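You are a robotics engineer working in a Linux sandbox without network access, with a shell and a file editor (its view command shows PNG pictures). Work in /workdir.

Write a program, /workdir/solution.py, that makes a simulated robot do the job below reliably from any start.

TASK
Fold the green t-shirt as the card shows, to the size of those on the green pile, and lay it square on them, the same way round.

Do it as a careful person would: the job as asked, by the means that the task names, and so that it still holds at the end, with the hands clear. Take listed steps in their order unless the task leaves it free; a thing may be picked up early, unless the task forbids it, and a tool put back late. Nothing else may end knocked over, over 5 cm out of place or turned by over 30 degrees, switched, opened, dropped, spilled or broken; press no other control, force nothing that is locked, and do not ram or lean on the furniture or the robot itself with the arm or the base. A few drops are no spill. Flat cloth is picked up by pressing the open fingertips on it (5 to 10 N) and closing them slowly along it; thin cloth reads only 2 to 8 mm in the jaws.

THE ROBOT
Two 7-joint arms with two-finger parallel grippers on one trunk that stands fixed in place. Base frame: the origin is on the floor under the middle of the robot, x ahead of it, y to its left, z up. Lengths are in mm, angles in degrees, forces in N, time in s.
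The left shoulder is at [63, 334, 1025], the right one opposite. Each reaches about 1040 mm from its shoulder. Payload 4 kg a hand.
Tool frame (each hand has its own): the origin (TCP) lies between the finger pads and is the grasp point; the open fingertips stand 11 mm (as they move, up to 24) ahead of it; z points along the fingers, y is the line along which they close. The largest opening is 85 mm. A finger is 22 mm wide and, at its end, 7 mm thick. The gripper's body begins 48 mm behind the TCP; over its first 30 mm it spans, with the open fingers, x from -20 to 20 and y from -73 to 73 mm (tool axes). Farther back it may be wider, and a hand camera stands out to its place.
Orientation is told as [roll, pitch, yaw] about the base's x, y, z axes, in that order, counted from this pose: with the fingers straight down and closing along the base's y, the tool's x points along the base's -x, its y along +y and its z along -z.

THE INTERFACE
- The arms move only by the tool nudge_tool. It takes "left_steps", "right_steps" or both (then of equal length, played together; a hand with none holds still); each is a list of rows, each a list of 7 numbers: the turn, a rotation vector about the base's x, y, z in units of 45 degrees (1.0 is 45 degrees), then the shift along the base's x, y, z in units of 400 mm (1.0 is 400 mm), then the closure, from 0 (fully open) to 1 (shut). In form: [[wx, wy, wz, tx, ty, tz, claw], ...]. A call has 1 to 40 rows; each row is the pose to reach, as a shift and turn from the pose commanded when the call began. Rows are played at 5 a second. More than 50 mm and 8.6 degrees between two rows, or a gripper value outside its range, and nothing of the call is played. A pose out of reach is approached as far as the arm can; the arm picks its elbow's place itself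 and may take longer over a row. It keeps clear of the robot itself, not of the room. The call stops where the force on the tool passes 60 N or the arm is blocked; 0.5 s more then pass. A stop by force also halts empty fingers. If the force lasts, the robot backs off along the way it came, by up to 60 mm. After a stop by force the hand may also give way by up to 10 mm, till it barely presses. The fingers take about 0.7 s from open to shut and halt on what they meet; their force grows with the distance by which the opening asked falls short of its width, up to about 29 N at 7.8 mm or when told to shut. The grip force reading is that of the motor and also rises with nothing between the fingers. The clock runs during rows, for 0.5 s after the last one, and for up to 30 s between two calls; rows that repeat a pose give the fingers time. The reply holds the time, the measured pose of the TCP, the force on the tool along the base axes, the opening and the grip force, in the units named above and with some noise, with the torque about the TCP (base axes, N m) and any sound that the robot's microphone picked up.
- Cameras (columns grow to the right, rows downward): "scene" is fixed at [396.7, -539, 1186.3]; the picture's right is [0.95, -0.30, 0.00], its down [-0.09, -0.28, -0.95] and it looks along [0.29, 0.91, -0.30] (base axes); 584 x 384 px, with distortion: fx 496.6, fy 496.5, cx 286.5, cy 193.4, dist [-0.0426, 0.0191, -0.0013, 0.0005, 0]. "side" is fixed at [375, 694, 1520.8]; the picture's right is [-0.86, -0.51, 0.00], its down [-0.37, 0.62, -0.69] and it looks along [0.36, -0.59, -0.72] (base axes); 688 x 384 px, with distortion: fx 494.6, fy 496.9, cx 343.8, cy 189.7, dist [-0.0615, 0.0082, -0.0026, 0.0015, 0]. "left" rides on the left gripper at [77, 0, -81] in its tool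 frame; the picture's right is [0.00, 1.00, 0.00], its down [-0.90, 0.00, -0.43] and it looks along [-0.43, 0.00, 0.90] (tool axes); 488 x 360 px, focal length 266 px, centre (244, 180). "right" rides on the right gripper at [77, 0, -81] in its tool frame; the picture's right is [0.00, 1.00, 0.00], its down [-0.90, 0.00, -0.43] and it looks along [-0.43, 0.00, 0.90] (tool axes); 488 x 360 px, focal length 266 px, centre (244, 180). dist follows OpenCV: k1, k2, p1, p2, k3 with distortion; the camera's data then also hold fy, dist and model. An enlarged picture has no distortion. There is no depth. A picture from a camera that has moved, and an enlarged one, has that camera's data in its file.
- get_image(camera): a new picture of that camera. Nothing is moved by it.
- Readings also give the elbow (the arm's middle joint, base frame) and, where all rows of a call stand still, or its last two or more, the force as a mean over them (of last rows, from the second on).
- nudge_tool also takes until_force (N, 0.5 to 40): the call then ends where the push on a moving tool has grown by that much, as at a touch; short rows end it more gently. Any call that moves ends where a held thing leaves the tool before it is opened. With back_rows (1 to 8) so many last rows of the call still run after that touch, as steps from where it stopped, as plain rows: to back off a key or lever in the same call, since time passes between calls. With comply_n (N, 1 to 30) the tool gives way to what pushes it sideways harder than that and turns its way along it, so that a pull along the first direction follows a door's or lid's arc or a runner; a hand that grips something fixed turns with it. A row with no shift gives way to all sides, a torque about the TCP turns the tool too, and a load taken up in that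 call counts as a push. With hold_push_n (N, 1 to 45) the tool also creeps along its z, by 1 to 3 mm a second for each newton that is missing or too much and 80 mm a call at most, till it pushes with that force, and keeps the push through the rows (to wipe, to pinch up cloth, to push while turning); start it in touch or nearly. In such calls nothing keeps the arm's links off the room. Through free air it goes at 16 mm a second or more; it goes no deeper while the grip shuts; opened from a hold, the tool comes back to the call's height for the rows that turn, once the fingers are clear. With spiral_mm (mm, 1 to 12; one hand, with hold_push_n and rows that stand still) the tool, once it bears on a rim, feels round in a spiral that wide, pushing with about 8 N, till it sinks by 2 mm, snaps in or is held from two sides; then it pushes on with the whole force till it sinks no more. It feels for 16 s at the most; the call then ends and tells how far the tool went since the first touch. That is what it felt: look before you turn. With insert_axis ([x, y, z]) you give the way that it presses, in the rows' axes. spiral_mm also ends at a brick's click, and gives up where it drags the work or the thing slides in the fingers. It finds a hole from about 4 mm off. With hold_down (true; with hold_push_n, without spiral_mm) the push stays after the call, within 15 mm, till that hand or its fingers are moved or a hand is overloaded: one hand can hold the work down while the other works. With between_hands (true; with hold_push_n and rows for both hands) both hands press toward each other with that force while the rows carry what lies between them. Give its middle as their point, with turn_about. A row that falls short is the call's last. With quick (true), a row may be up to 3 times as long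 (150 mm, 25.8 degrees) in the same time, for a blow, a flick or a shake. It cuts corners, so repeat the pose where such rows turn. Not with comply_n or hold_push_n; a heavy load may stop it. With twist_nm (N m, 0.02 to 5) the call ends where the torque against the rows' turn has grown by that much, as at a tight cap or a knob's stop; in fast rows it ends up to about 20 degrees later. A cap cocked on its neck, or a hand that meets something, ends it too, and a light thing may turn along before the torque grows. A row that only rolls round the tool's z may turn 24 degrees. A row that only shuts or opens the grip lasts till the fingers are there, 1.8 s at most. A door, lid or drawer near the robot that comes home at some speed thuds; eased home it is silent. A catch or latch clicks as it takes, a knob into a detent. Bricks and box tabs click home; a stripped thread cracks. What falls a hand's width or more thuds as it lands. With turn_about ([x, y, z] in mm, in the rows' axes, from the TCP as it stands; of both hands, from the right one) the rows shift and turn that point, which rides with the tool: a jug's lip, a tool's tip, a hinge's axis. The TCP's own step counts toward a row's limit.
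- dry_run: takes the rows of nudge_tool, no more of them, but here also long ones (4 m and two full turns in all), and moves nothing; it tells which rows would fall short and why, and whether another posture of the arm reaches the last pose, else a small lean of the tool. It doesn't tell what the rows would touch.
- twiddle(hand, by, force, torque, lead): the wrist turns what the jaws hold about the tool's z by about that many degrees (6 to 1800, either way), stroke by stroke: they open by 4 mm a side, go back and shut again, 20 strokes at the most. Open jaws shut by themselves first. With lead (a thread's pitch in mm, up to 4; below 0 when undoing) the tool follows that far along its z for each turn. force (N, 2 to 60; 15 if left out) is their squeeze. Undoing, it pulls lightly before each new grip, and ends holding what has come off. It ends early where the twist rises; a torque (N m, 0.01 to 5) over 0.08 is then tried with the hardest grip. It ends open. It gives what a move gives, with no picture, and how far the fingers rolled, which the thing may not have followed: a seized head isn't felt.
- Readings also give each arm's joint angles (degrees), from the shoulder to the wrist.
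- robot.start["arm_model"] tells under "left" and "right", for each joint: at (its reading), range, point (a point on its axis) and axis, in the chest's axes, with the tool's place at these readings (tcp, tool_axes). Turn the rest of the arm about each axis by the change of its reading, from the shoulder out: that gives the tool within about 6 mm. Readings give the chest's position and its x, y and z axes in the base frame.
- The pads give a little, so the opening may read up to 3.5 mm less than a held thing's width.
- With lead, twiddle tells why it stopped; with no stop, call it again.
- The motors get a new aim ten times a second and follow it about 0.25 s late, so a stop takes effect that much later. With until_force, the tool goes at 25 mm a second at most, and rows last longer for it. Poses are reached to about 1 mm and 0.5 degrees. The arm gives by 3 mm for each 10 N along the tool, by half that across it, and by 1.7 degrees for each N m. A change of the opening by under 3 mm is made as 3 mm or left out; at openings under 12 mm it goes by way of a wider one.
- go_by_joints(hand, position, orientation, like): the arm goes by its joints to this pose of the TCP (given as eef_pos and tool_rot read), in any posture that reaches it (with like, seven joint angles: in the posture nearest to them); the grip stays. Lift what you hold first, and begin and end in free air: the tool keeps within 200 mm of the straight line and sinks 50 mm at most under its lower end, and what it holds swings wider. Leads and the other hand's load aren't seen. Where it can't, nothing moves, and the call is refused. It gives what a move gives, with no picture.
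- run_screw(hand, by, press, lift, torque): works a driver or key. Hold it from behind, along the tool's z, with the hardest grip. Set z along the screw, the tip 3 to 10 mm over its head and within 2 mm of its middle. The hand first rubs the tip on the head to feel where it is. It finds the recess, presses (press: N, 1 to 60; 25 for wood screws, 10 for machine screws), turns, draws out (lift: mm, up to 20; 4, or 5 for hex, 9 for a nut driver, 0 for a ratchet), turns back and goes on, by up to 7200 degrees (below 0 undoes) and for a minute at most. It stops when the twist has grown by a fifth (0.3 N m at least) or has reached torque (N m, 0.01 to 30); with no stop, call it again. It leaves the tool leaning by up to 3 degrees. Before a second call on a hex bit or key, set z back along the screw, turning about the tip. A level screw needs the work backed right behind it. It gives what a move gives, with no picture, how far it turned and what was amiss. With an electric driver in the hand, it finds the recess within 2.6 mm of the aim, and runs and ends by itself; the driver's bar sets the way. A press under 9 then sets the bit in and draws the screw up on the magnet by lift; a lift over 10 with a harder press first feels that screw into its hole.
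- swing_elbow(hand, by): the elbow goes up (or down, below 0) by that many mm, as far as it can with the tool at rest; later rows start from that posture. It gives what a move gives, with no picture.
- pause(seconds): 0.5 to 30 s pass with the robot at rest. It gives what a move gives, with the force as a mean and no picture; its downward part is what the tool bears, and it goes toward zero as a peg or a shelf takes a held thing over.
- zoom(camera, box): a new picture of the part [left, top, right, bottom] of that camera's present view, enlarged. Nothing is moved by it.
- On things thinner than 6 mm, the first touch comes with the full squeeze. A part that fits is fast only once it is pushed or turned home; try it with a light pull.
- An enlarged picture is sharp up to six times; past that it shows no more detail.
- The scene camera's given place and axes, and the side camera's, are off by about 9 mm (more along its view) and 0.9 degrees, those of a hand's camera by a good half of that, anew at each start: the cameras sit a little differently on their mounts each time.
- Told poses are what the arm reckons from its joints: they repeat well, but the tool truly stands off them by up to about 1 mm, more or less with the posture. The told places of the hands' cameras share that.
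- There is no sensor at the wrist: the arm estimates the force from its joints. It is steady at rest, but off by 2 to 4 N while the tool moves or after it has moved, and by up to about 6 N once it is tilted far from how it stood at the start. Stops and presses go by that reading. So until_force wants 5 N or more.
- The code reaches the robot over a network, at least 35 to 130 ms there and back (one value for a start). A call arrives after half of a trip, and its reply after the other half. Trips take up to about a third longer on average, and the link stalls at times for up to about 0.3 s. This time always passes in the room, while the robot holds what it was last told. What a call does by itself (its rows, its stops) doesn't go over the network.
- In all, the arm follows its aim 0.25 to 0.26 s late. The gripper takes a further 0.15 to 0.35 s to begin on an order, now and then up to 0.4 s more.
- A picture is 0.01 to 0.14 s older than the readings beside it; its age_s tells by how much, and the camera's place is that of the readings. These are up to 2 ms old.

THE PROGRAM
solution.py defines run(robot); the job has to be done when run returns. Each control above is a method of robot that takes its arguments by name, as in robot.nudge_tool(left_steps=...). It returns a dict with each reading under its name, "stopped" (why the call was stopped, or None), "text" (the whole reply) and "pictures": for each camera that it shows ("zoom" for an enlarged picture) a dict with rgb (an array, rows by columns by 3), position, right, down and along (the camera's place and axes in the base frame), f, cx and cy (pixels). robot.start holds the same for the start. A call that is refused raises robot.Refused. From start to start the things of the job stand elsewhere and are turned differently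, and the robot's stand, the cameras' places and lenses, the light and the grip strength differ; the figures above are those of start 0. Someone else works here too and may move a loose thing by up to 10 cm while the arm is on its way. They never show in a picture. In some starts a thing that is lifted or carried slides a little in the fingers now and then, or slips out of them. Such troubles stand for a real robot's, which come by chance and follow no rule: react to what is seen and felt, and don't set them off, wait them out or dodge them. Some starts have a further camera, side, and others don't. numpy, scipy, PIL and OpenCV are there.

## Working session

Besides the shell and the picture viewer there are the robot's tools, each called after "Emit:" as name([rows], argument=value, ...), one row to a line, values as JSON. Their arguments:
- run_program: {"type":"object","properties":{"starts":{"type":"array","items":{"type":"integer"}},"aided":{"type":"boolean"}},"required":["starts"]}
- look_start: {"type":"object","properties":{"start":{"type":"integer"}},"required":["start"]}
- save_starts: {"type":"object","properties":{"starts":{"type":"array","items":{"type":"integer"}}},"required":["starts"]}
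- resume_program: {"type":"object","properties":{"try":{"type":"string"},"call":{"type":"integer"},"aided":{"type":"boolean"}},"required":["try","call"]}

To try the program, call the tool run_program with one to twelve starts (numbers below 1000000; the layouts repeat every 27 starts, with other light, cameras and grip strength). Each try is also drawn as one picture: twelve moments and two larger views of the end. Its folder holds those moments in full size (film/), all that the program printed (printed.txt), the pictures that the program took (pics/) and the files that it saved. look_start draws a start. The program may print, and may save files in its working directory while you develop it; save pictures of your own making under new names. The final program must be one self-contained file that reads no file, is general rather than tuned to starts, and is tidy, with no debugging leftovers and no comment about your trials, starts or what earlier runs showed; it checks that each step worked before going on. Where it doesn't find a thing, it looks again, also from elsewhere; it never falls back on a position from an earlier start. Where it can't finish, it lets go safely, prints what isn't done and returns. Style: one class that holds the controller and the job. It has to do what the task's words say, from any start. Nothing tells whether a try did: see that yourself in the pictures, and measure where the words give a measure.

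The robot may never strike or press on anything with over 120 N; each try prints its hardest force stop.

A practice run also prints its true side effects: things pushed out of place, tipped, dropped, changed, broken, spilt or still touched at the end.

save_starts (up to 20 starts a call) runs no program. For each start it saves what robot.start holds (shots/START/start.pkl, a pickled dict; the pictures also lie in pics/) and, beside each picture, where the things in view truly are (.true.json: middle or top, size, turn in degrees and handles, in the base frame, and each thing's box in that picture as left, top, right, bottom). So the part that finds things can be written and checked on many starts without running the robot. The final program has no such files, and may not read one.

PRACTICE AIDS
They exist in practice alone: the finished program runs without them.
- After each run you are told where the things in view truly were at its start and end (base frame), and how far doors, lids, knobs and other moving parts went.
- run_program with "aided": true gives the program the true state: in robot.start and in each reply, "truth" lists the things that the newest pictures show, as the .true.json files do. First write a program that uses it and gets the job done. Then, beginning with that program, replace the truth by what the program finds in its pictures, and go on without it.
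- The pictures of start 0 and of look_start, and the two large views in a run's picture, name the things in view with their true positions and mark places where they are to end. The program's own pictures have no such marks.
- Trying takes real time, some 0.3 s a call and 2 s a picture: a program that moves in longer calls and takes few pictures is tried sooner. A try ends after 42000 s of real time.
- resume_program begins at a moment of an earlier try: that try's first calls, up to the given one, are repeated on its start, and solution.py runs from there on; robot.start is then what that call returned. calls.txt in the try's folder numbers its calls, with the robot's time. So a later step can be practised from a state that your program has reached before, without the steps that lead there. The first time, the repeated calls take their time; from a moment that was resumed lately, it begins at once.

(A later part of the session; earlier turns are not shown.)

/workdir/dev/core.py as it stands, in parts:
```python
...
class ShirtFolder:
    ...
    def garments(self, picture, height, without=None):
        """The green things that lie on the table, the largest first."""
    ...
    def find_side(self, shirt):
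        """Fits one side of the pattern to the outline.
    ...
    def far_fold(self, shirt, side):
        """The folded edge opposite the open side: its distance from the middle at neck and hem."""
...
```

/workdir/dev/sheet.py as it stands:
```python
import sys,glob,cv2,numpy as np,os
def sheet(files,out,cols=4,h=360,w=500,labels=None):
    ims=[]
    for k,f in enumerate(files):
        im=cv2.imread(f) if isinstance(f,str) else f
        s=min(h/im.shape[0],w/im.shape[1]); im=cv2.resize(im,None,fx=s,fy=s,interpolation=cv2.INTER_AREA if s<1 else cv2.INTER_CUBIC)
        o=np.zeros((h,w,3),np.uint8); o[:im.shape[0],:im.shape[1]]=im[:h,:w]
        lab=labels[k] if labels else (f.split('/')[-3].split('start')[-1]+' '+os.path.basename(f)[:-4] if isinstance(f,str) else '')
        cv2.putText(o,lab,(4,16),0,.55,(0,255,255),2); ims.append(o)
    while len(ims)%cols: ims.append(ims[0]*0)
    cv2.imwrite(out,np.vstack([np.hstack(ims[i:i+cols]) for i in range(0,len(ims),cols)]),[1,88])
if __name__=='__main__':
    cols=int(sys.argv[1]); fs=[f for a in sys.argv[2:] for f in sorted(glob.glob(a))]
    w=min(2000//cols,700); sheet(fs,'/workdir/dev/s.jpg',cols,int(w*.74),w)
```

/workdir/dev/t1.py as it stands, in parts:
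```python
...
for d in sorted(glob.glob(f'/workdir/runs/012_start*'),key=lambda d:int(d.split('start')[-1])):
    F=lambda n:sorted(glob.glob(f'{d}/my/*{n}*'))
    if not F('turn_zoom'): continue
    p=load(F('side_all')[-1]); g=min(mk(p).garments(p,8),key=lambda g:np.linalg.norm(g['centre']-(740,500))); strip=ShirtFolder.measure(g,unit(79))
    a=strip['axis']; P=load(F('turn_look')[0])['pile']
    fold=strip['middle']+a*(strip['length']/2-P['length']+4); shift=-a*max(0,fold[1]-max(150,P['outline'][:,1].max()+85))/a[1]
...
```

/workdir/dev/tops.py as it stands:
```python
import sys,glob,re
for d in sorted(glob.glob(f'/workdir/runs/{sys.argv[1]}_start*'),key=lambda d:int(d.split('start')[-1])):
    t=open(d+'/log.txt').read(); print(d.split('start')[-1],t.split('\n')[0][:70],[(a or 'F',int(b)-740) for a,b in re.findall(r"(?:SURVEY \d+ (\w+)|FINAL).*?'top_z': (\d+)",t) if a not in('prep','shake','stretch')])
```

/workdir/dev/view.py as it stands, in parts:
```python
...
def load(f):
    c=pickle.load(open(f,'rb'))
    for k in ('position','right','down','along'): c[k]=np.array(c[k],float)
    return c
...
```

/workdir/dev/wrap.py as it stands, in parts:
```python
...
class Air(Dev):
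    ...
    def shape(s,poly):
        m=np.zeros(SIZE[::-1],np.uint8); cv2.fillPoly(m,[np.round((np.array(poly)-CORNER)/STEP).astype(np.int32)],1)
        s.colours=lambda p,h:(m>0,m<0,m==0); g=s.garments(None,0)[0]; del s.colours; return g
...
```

View /workdir/dev/s1.jpg

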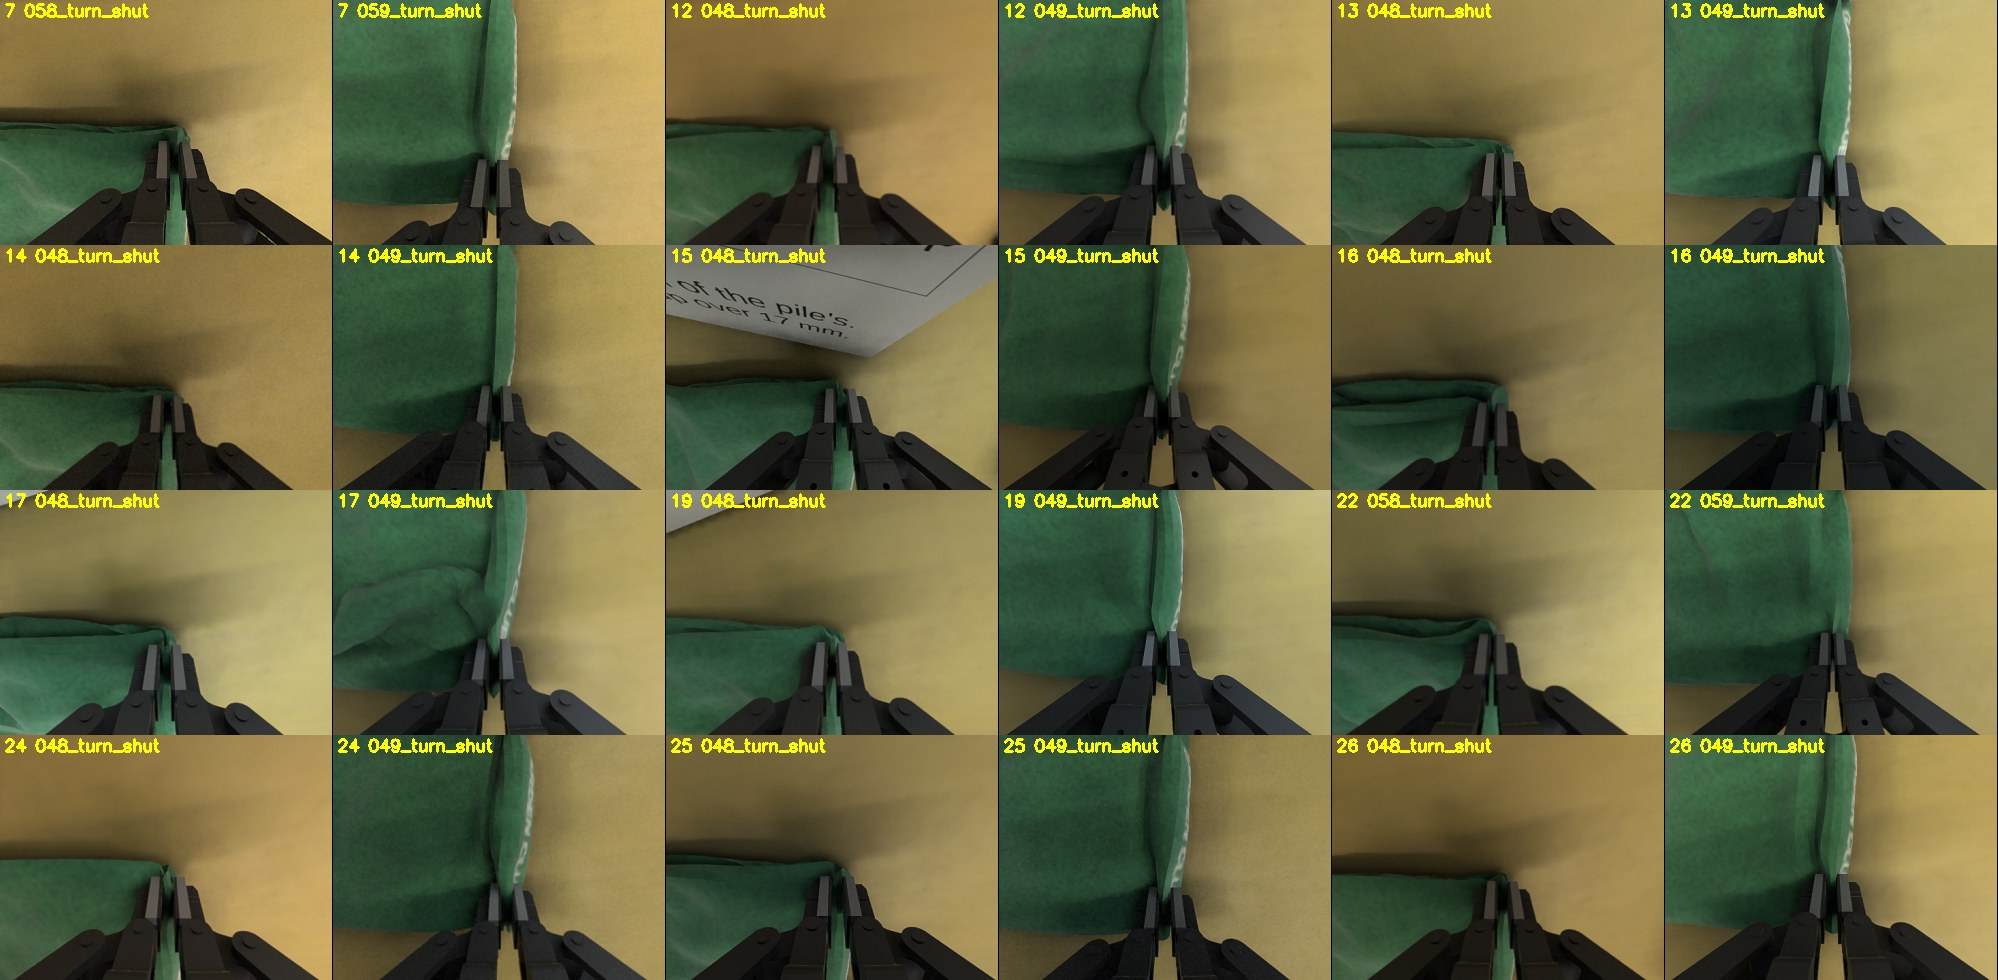

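```bash
cd /workdir; ls runs/015_start*/film | grep -E "^(10|11|09)_|runs" | paste -sd' '; python3 - <<'E'
import glob,cv2,numpy as np,sys
sys.path.insert(0,'dev')
from sheet import sheet
ims=[];labs=[]
for k in (12,13,14,15,16,17,19,24,25,26):
    f=sorted(glob.glob(f'runs/015_start{k}/film/10_*'))[0]; im=cv2.imread(f); print(im.shape); ims.append(im); labs.append(f'{k} '+f.split('/')[-1])
sheet(ims,'dev/s1.jpg',3,int(ims[0].shape[0]*666/ims[0].shape[1]),666,labs)
E
```

```text
runs/015_start12/film: 09_219s.png 10_247s.png 11_268s.png runs/015_start13/film: 09_218s.png 10_244s.png 11_267s.png runs/015_start14/film: 09_218s.png 10_249s.png 11_266s.png runs/015_start15/film: 09_222s.png 10_253s.png 11_269s.png runs/015_start16/film: 09_226s.png 10_254s.png 11_278s.png runs/015_start17/film: 09_231s.png 10_259s.png 11_286s.png runs/015_start19/film: 09_219s.png 10_246s.png 11_271s.png runs/015_start22/film: 09_262s.png 10_295s.png 11_337s.png runs/015_start24/film: 09_221s.png 10_252s.png 11_266s.png runs/015_start25/film: 09_225s.png 10_266s.png 11_282s.png runs/015_start26/film: 09_218s.png 10_243s.png 11_264s.png runs/015_start7/film: 09_254s.png 10_290s.png 11_328s.png
(400, 640, 3)
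(400, 640, 3)
(400, 640, 3)
(400, 640, 3)
(400, 640, 3)
(400, 640, 3)
(400, 640, 3)
(400, 640, 3)
(400, 640, 3)
(400, 640, 3)
```

View /workdir/dev/s1.jpg

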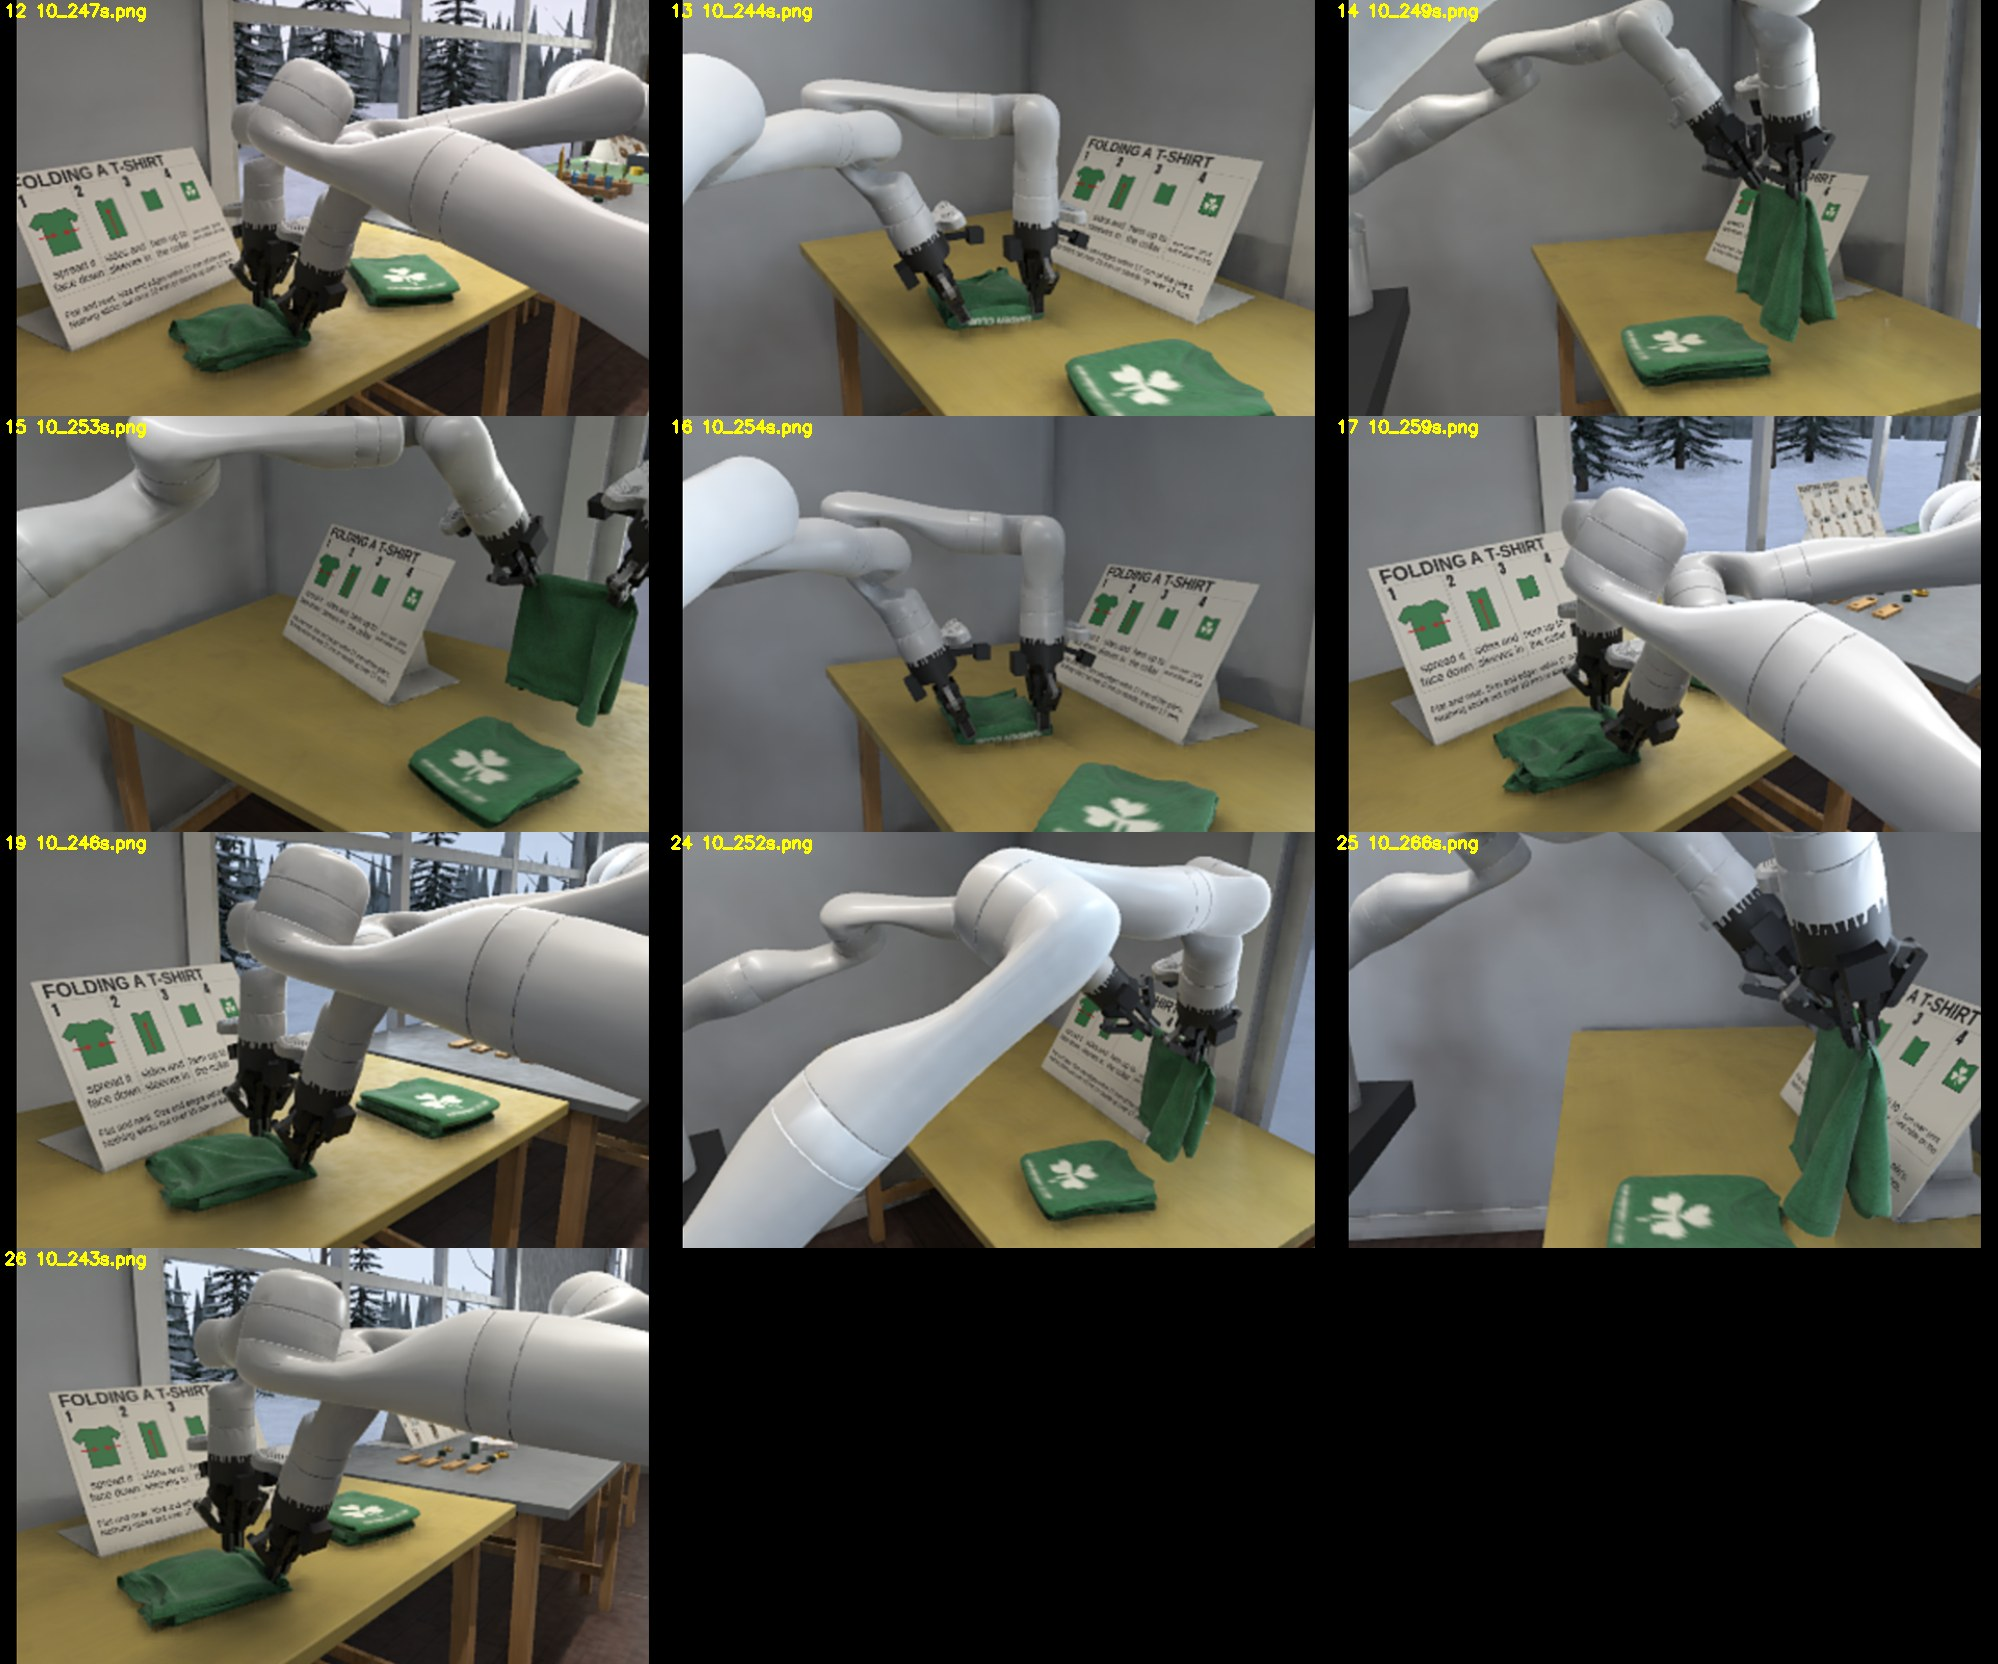

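```bash
cd /workdir; python3 dev/st.py 015 final_look -1 4 raw; grep -h MISFIT runs/015_start{24,14,12}/log.txt | cut -c1-1100
```

```text
MISFIT 11.6 {'centre': [703.0, -108.0, 794.0], 'top_z': 820.0, 'own_corners': [[824.0, -81.0, 790.0], [796.0, -159.0, 791.0], [731.0, -64.0, 790.0], [717.0, -168.0, 802.0]], 'lies_open': 0.26, 'neck': [808.0, -144.0, 789.0]} [{'name': 'folded green t-shirt', 'centre': [718.0, -111.0, 771.0], 'size': [189.0, 229.0, 21.0], 'yaw': -107.0, 'tilt': 0, 'foot_top_z': [761.0, 782.0]}, {'name': 'folded green t-shirt', 'centre': [728.0, -109.0, 750.0], 'size': [189.0, 229.0, 21.0], 'yaw': -109.0, 'tilt': 0, 'foot_top_z': [738.0, 762.0]}]
MISFIT 37.2 {'centre': [646.0, -156.0, 791.0], 'top_z': 824.0, 'own_corners': [[750.0, -74.0, 782.0], [742.0, -262.0, 757.0], [717.0, -160.0, 787.0], [691.0, -196.0, 794.0]], 'lies_open': 0.3, 'neck': [750.0, -164.0, 784.0]} [{'name': 'folded green t-shirt', 'centre': [645.0, -141.0, 771.0], 'size': [189.0, 229.0, 21.0], 'yaw': -94.0, 'tilt': 0, 'foot_top_z': [761.0, 782.0]}, {'name': 'folded green t-shirt', 'centre': [655.0, -142.0, 750.0], 'size': [189.0, 229.0, 21.0], 'yaw': -97.0, 'tilt': 0, 'foot_top_z': [738.0, 762.0]}]
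MISFIT 15.1 {'centre': [662.0, -76.0, 793.0], 'top_z': 818.0, 'own_corners': [[794.0, -66.0, 789.0], [729.0, -189.0, 794.0], [707.0, -53.0, 793.0], [682.0, -120.0, 796.0]], 'lies_open': 0.28, 'neck': [746.0, -141.0, 791.0]} [{'name': 'folded green t-shirt', 'centre': [677.0, -82.0, 771.0], 'size': [189.0, 229.0, 21.0], 'yaw': -121.0, 'tilt': 0, 'foot_top_z': [761.0, 782.0]}, {'name': 'folded green t-shirt', 'centre': [685.0, -79.0, 750.0], 'size': [189.0, 229.0, 21.0], 'yaw': -123.0, 'tilt': 0, 'foot_top_z': [738.0, 762.0]}]
```

View /workdir/dev/s.jpg

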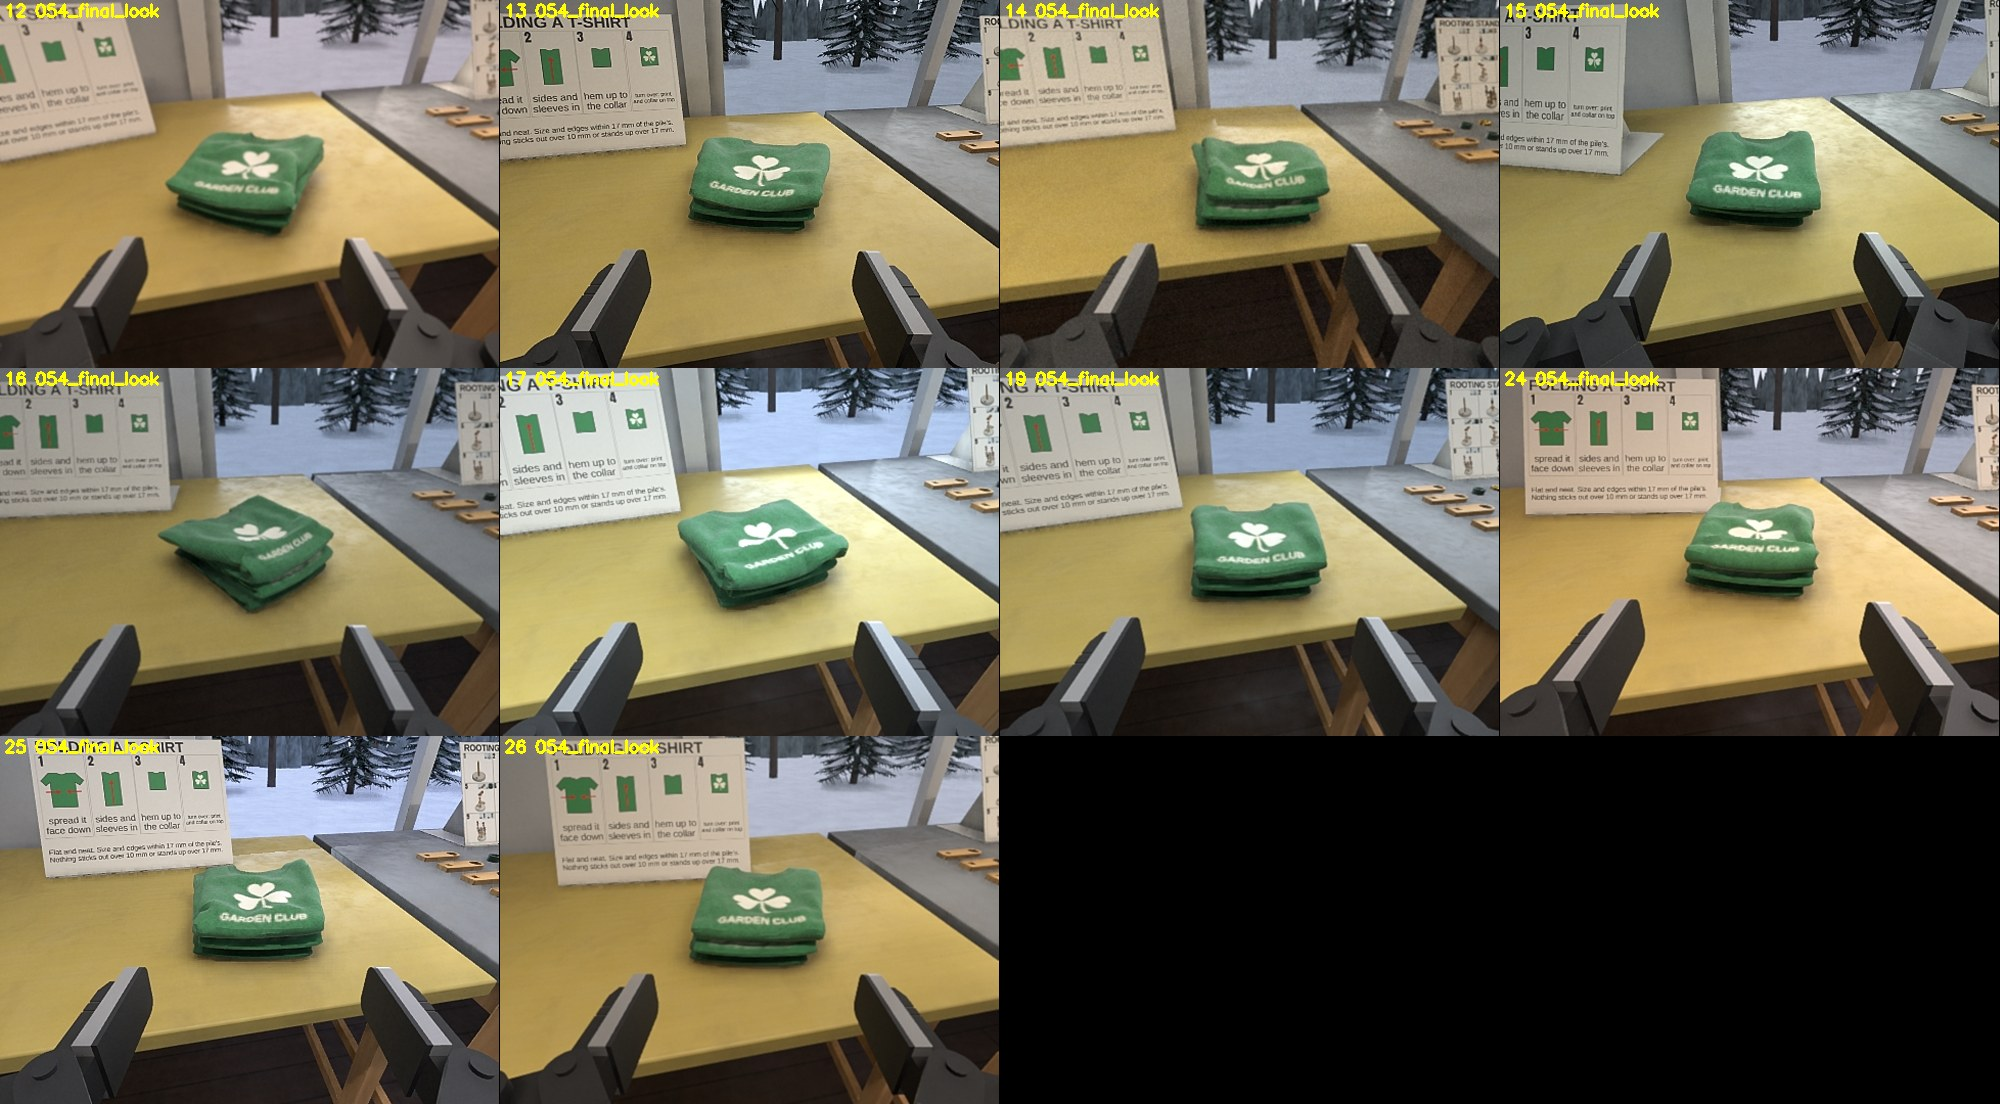

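```bash
cd /workdir; cat > dev/fin.py <<'E'
import sys,glob,re; sys.path.insert(0,'/workdir/dev')
from view import load
from core import *
class R: start={}
def mk(p):
    s=ShirtFolder(R()); s.mount=p['mount']; s.table=p['table']; return s
def T(p): return [t for t in p['truth'] if t['name']=='green t-shirt'][0]
def edges(Q,N,lo,hi):
    out=[]
    for sd in (1,-1):
        k=(N[:,1]*sd>.7)&(Q[:,0]>lo)&(Q[:,0]<hi); out.append(round(np.median(Q[k,1])) if k.any() else None)
    return out
for d in sorted(glob.glob(f'/workdir/runs/{sys.argv[1]}_start*'),key=lambda d:int(d.split('start')[-1])):
    F=lambda n:sorted(glob.glob(f'{d}/my/*{n}*'))
    if not F('side_all'): continue
    p=load(F('spread_all')[-1]); s=mk(p); g=s.garments(p,4)[0]; sd=s.find_side(g)
    o=f"far {s.far_fold(g,sd)[0].round()}"
    p=load(F('side_all')[-1]); g=mk(p).garments(p,8)[0]; Q=(g['outline']-sd['origin'])@sd['axes'][:,::-1]; N=g['normals']@sd['axes'][:,::-1]
    o+=f" strip(near,far) top{edges(Q,N,40,110)} mid{edges(Q,N,180,260)} hem{edges(Q,N,340,410)}"
    if F('hem_all'):
        p=load(F('hem_all')[-1]); t=T(p); c=np.array(t['own_corners']); o+=f" | gap {np.linalg.norm(c[0]-c[1]):.0f},{np.linalg.norm(c[2]-c[3]):.0f} z{t['top_z']-740:.0f}"
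    if F('turn_zoom'):
        p=load(F('turn_look')[-1]); s=mk(p); P=p['pile']; A=np.column_stack([P['axis'],P['across']]); t=T(p); c=np.array(t['own_corners'])
        g=min(s.garments(p,56),key=lambda g:np.linalg.norm(g['centre']-P['middle'])); Q=(g['outline']-P['middle'])@A; N=g['normals']@A
        o+=f" -> {np.linalg.norm(c[0]-c[1]):.0f},{np.linalg.norm(c[2]-c[3]):.0f} z{t['top_z']-782:.0f} top{edges(Q,N,50,100)} foot{edges(Q,N,-100,-50)} ends {Q[:,0].max():.0f},{np.median(Q[(N[:,0]<-.8)&(Q[:,0]<0),0]):.0f} neck{((np.array(t['neck'][:2])-P['middle'])@A).round()}"
    print(d.split('start')[-1],o)
E
python3 dev/fin.py 015
```

```text
7 far [102.  97.] strip(near,far) top[76, -99] mid[77, -98] hem[78, -93] | gap 60,120 z35
12 far [ 94. 103.] strip(near,far) top[77, -91] mid[74, -100] hem[68, -95] | gap 39,100 z43 -> 139,72 z36 top[98, -103] foot[87, -89] ends 103,-116 neck[ 89. -15.]
13 far [93. 82.] strip(near,far) top[82, -88] mid[86, -86] hem[91, -76] | gap 86,119 z43 -> 222,43 z40 top[108, -123] foot[84, -97] ends 108,-114 neck[ 92. -31.]
14 far [82. 92.] strip(near,far) top[84, -81] mid[81, -84] hem[80, -86] | gap 51,104 z35 -> 190,45 z42 top[101, -125] foot[84, -101] ends 116,-105 neck[105. -15.]
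15 far [92. 96.] strip(near,far) top[84, -90] mid[82, -93] hem[82, -91] | gap 58,116 z40 -> 131,98 z35 top[102, -94] foot[87, -91] ends 101,-120 neck[86. -6.]
16 far [84. 91.] strip(near,far) top[89, -80] mid[86, -86] hem[83, -87] | gap 74,116 z49 -> 206,35 z40 top[118, -110] foot[89, -86] ends 113,-104 neck[103.   2.]
17 far [88. 96.] strip(near,far) top[88, -85] mid[81, -92] hem[75, -90] | gap 79,110 z46 -> 177,52 z33 top[104, -105] foot[91, -100] ends 101,-122 neck[75. -8.]
19 far [89. 86.] strip(near,far) top[80, -86] mid[80, -87] hem[78, -83] | gap 16,130 z35 -> 168,52 z35 top[100, -115] foot[84, -94] ends 110,-112 neck[96. -5.]
22 far [91. 87.] strip(near,far) top[81, -86] mid[82, -88] hem[88, -83] | gap 81,117 z39
24 far [ 84. 102.] strip(near,far) top[82, -84] mid[78, -92] hem[77, -96] | gap 49,116 z37 -> 83,106 z38 top[92, -93] foot[84, -87] ends 106,-112 neck[95. -8.]
25 far [96. 90.] strip(near,far) top[76, -89] mid[78, -91] hem[83, -85] | gap 36,118 z39 -> 145,97 z37 top[103, -102] foot[86, -87] ends 105,-115 neck[ 89. -21.]
26 far [93. 98.] strip(near,far) top[80, -90] mid[76, -95] hem[73, -96] | gap 41,115 z42 -> 116,85 z34 top[84, -117] foot[83, -95] ends 116,-106 neck[102. -20.]
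```

```bash
cd /workdir; for k in 24 14 13; do echo "== $k"; awk '/== fold_hem/{f=1} /== turn_over/{f=0} f' runs/015_start$k/log.txt | grep -E "^  (#|pinch|follow)" | cut -c1-210 | sed -E 's/real=[0-9]+ //; s/ F\[[^]]*\]//g' | sed -n '2,13p'; done; for k in 7 12 13 14 15 16 17 19 22 24 25 26; do echo $k $(awk '/== fold_hem/{f=1} /== turn_over/{f=0} f' runs/015_start$k/log.txt | grep -E "^  #" | sed -n '5,7p' | grep -oE " o[0-9.]+" | paste -sd' '); done; cat dev/offline.py | head -60
```

```text
== 24
  pinch {'left': ([775.8, 287.2], 168), 'right': ([642.6, 315.5], 168)} (32, 4) {'right_lean': 25, 'roll': 7}
  #97 t=205.7 l:[776.1, 287.6, 29.2, -11.4, 4.4, 6.2] o32.0 j7=4.6 r:[643.4, 314.8, 29.2, 3.3, 41.8, 9.4] o31.7 j7=-66.9 
  #98 t=207.4 l:[775.9, 286.9, 4.1, -11.9, 4.2, 6.5] o32.0 j7=4.7 r:[641.7, 316.4, 3.9, 3.3, 41.8, 9.4] o31.7 j7=-68.4 
  #99 t=213.0 l:[779.8, 300.8, 2.4, -12.1, 4.6, 6.0] o4.7 j7=6.3 r:[643.6, 332.0, 1.1, 3.2, 42.1, 9.5] o3.6 j7=-68.7 
  #100 t=213.9 l:[778.8, 302.9, 10.6, -12.1, 4.4, 6.0] o4.3 j7=6.5 r:[640.8, 331.9, 8.4, 3.0, 42.9, 11.0] o3.6 j7=-70.3 
  #103 t=220.7 l:[758.3, 196.9, 166.8, -11.7, 6.5, -1.5] o4.3 j7=-12.5 r:[625.7, 226.1, 164.2, -7.2, 27.6, 3.8] o3.6 j7=-58.1 
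  follow planned [-73.2, -350.6] seen [-68.4, -340.1] 2.4 {'centre': [691.0, 223.0, 782.0], 'top_z': 928.0, 'own_corners': [[727.0, 212.0, 927.0], [672.0, 200.0, 911.0], [751.0, 260.0, 766.0], [638.0, 274.0, 75
  #106 t=223.4 l:[780.1, 335.9, 23.1, -11.6, 3.0, 0.4] o4.3 j7=-2.1 r:[645.9, 355.6, 24.6, -27.1, 38.9, 17.7] o3.6 j7=-92.1 
  #109 t=225.7 l:[780.1, 335.9, 22.9, -11.6, 3.0, 0.4] o31.7 j7=-2.1 r:[645.8, 356.7, 25.1, -27.1, 39.0, 17.8] o32.4 j7=-91.8 
  #110 t=227.2 l:[784.2, 355.2, 83.4, -11.6, 5.5, 0.4] o31.7 j7=0.0 r:[649.3, 375.4, 84.7, -26.9, 41.3, 21.0] o32.4 j7=-91.5 
  #111 t=232.0 l:[609.2, 429.6, 439.6, 0.1, 15.0, 0.1] o85.3 j7=-8.1 r:[419.2, -430.0, 290.2, 0.1, 15.3, 0.2] o85.3 j7=22.1 
== 14
  pinch {'left': ([772.5, 289.4], 168), 'right': ([643.0, 313.3], 168)} (32, 4) {'right_lean': 25, 'roll': 14}
  #97 t=205.9 l:[772.3, 289.9, 29.1, -12.1, 3.9, 13.6] o31.7 j7=-5.0 r:[642.9, 312.4, 29.0, -6.9, 40.3, 9.5] o32.3 j7=-71.4 
  #98 t=207.0 l:[772.4, 288.9, 3.9, -12.0, 3.9, 13.6] o31.7 j7=-5.8 r:[642.8, 313.6, 4.0, -7.3, 40.3, 8.7] o32.3 j7=-73.0 
  #99 t=210.2 l:[777.5, 302.8, 1.5, -12.0, 4.0, 13.6] o3.2 j7=-4.5 r:[646.1, 330.2, 0.8, -7.2, 40.9, 8.9] o3.2 j7=-74.6 
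  #100 t=211.1 l:[776.2, 305.0, 9.0, -11.9, 3.7, 13.5] o3.2 j7=-4.1 r:[645.0, 329.6, 9.4, -7.0, 42.5, 11.3] o3.2 j7=-75.5 
  #103 t=217.8 l:[752.6, 196.6, 164.7, -12.4, 5.8, -1.3] o3.2 j7=-15.1 r:[625.1, 225.9, 165.7, -10.6, 29.5, 1.7] o3.2 j7=-60.7 
  follow planned [-74.8, -349.5] seen [-68.7, -333.7] 0.5 {'centre': [694.0, 228.0, 781.0], 'top_z': 927.0, 'own_corners': [[712.0, 208.0, 911.0], [665.0, 229.0, 917.0], [743.0, 268.0, 775.0], [645.0, 290.0, 74
  #106 t=220.0 l:[783.5, 334.1, 23.8, -12.3, 3.6, 0.2] o3.2 j7=-3.8 r:[654.3, 364.3, 24.1, -17.4, 43.3, 18.2] o2.9 j7=-85.6 
  #109 t=222.3 l:[783.4, 334.0, 23.5, -12.3, 3.6, 0.2] o32.0 j7=-3.8 r:[654.7, 364.7, 24.9, -17.6, 43.4, 18.6] o32.0 j7=-85.4 
  #110 t=223.9 l:[790.5, 367.9, 83.8, -12.3, 6.6, -0.0] o32.0 j7=-0.3 r:[661.4, 396.7, 85.4, -17.3, 48.4, 24.8] o32.0 j7=-88.4 
  #111 t=228.9 l:[609.5, 429.6, 439.5, 0.2, 15.2, 0.3] o85.1 j7=-13.0 r:[419.7, -429.2, 289.9, -0.1, 15.1, -0.0] o85.1 j7=21.1 
== 13
  pinch {'left': ([771.1, 286.6], 167), 'right': ([636.5, 310.8], 167)} (32, 4) {'right_lean': 25, 'roll': 7}
  #97 t=205.6 l:[771.3, 287.2, 29.6, -12.8, 3.6, 6.2] o31.6 j7=4.7 r:[637.2, 311.4, 30.4, 2.3, 40.1, 8.9] o32.0 j7=-54.5 
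  #98 t=206.6 l:[771.1, 286.7, 4.0, -12.8, 3.5, 6.2] o31.6 j7=4.4 r:[636.2, 310.3, 3.5, 2.6, 39.7, 8.6] o32.0 j7=-55.4 
  #99 t=210.0 l:[775.8, 299.0, 3.2, -12.8, 3.7, 6.4] o4.4 j7=5.4 r:[637.4, 326.0, 1.1, 2.5, 40.1, 8.6] o6.5 j7=-58.6 
  #100 t=211.7 l:[775.1, 301.6, 11.4, -12.7, 3.4, 6.5] o4.4 j7=5.6 r:[635.3, 325.8, 8.7, 2.6, 40.9, 10.0] o6.5 j7=-57.4 
  #103 t=218.0 l:[749.8, 194.3, 158.3, -13.0, 5.1, -0.9] o4.4 j7=-13.3 r:[617.4, 226.8, 163.3, -8.5, 27.1, 3.4] o6.1 j7=-50.9 
  follow planned [-78.1, -341.7] seen [-75.9, -327.7] 0.3 {'centre': [688.0, 226.0, 782.0], 'top_z': 923.0, 'own_corners': [[728.0, 199.0, 915.0], [642.0, 208.0, 908.0], [749.0, 254.0, 762.0], [641.0, 294.0, 75
  #106 t=220.8 l:[777.7, 324.0, 24.0, -13.0, 2.5, -0.1] o4.4 j7=-2.3 r:[646.0, 360.1, 24.1, -28.5, 38.9, 18.0] o4.4 j7=-82.5 
  #109 t=222.5 l:[777.7, 324.0, 23.7, -13.0, 2.5, -0.1] o32.3 j7=-2.3 r:[646.1, 359.7, 23.9, -28.5, 39.2, 18.3] o32.3 j7=-82.0 
  #110 t=224.7 l:[777.8, 323.4, 84.5, -13.0, 3.9, -0.4] o32.3 j7=-1.6 r:[645.9, 359.8, 82.7, -28.5, 39.3, 18.3] o32.3 j7=-79.7 
  #111 t=230.3 l:[610.2, 430.3, 439.1, 0.0, 14.9, 0.1] o85.3 j7=-9.8 r:[420.2, -429.1, 290.4, -0.1, 15.0, 0.2] o83.0 j7=18.7 
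7 o3.5 o4.0 o3.5 o4.0 o3.5 o4.0
12 o5.2 o4.4 o5.2 o4.4 o5.2 o4.0
13 o4.4 o6.5 o4.4 o6.1 o4.4 o4.4
14 o3.2 o3.2 o3.2 o3.2 o3.2 o2.9
15 o3.5 o4.1 o3.5 o4.1 o3.5 o4.1
16 o2.3 o3.0 o2.3 o2.7 o2.3 o2.7
17 o3.3 o2.7 o2.7 o2.7 o2.7 o2.7
19 o4.4 o4.1 o4.4 o4.1 o4.4 o4.1
22 o2.7 o4.8 o2.7 o4.8 o2.7 o4.8
24 o4.3 o3.6 o4.3 o3.6 o4.3 o3.6
25 o7.2 o5.5 o6.7 o5.2 o6.7 o5.2
26 o3.1 o2.8 o3.1 o2.8 o3.1 o2.8
import sys,os,glob; sys.path.insert(0,'/workdir/dev')
from wrap import *
from fake import Fake
from view import load
class F(Fake):
    def get_image(s,camera):
        r=s.reply(); best=min(P,key=lambda p:np.linalg.norm(p['position']-s.p['left']-[60,0,100])+200*np.linalg.norm(p['right']-s.R['left'][:,1]))
        r['pictures']={camera:best}; return r
P=[load(f) for f in sorted(glob.glob(f'/workdir/runs/012_start{sys.argv[1]}/my/*prep*.pkl'))]
os.makedirs('/tmp/off',exist_ok=True); os.chdir('/tmp/off')
class A(Air):
    def touch(s,p,h):
        try: super().touch(p,h)
        except RuntimeError: pass
        return 0 if h<50 else 41
    def calibrate(s,p): return super().calibrate(P[:6])
    def snap(s,name,cam='left',box=None): return s.robot.get_image(cam)['pictures'][cam]
s=A(F()); t=time.time(); s.go(); print(time.time()-t)
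```

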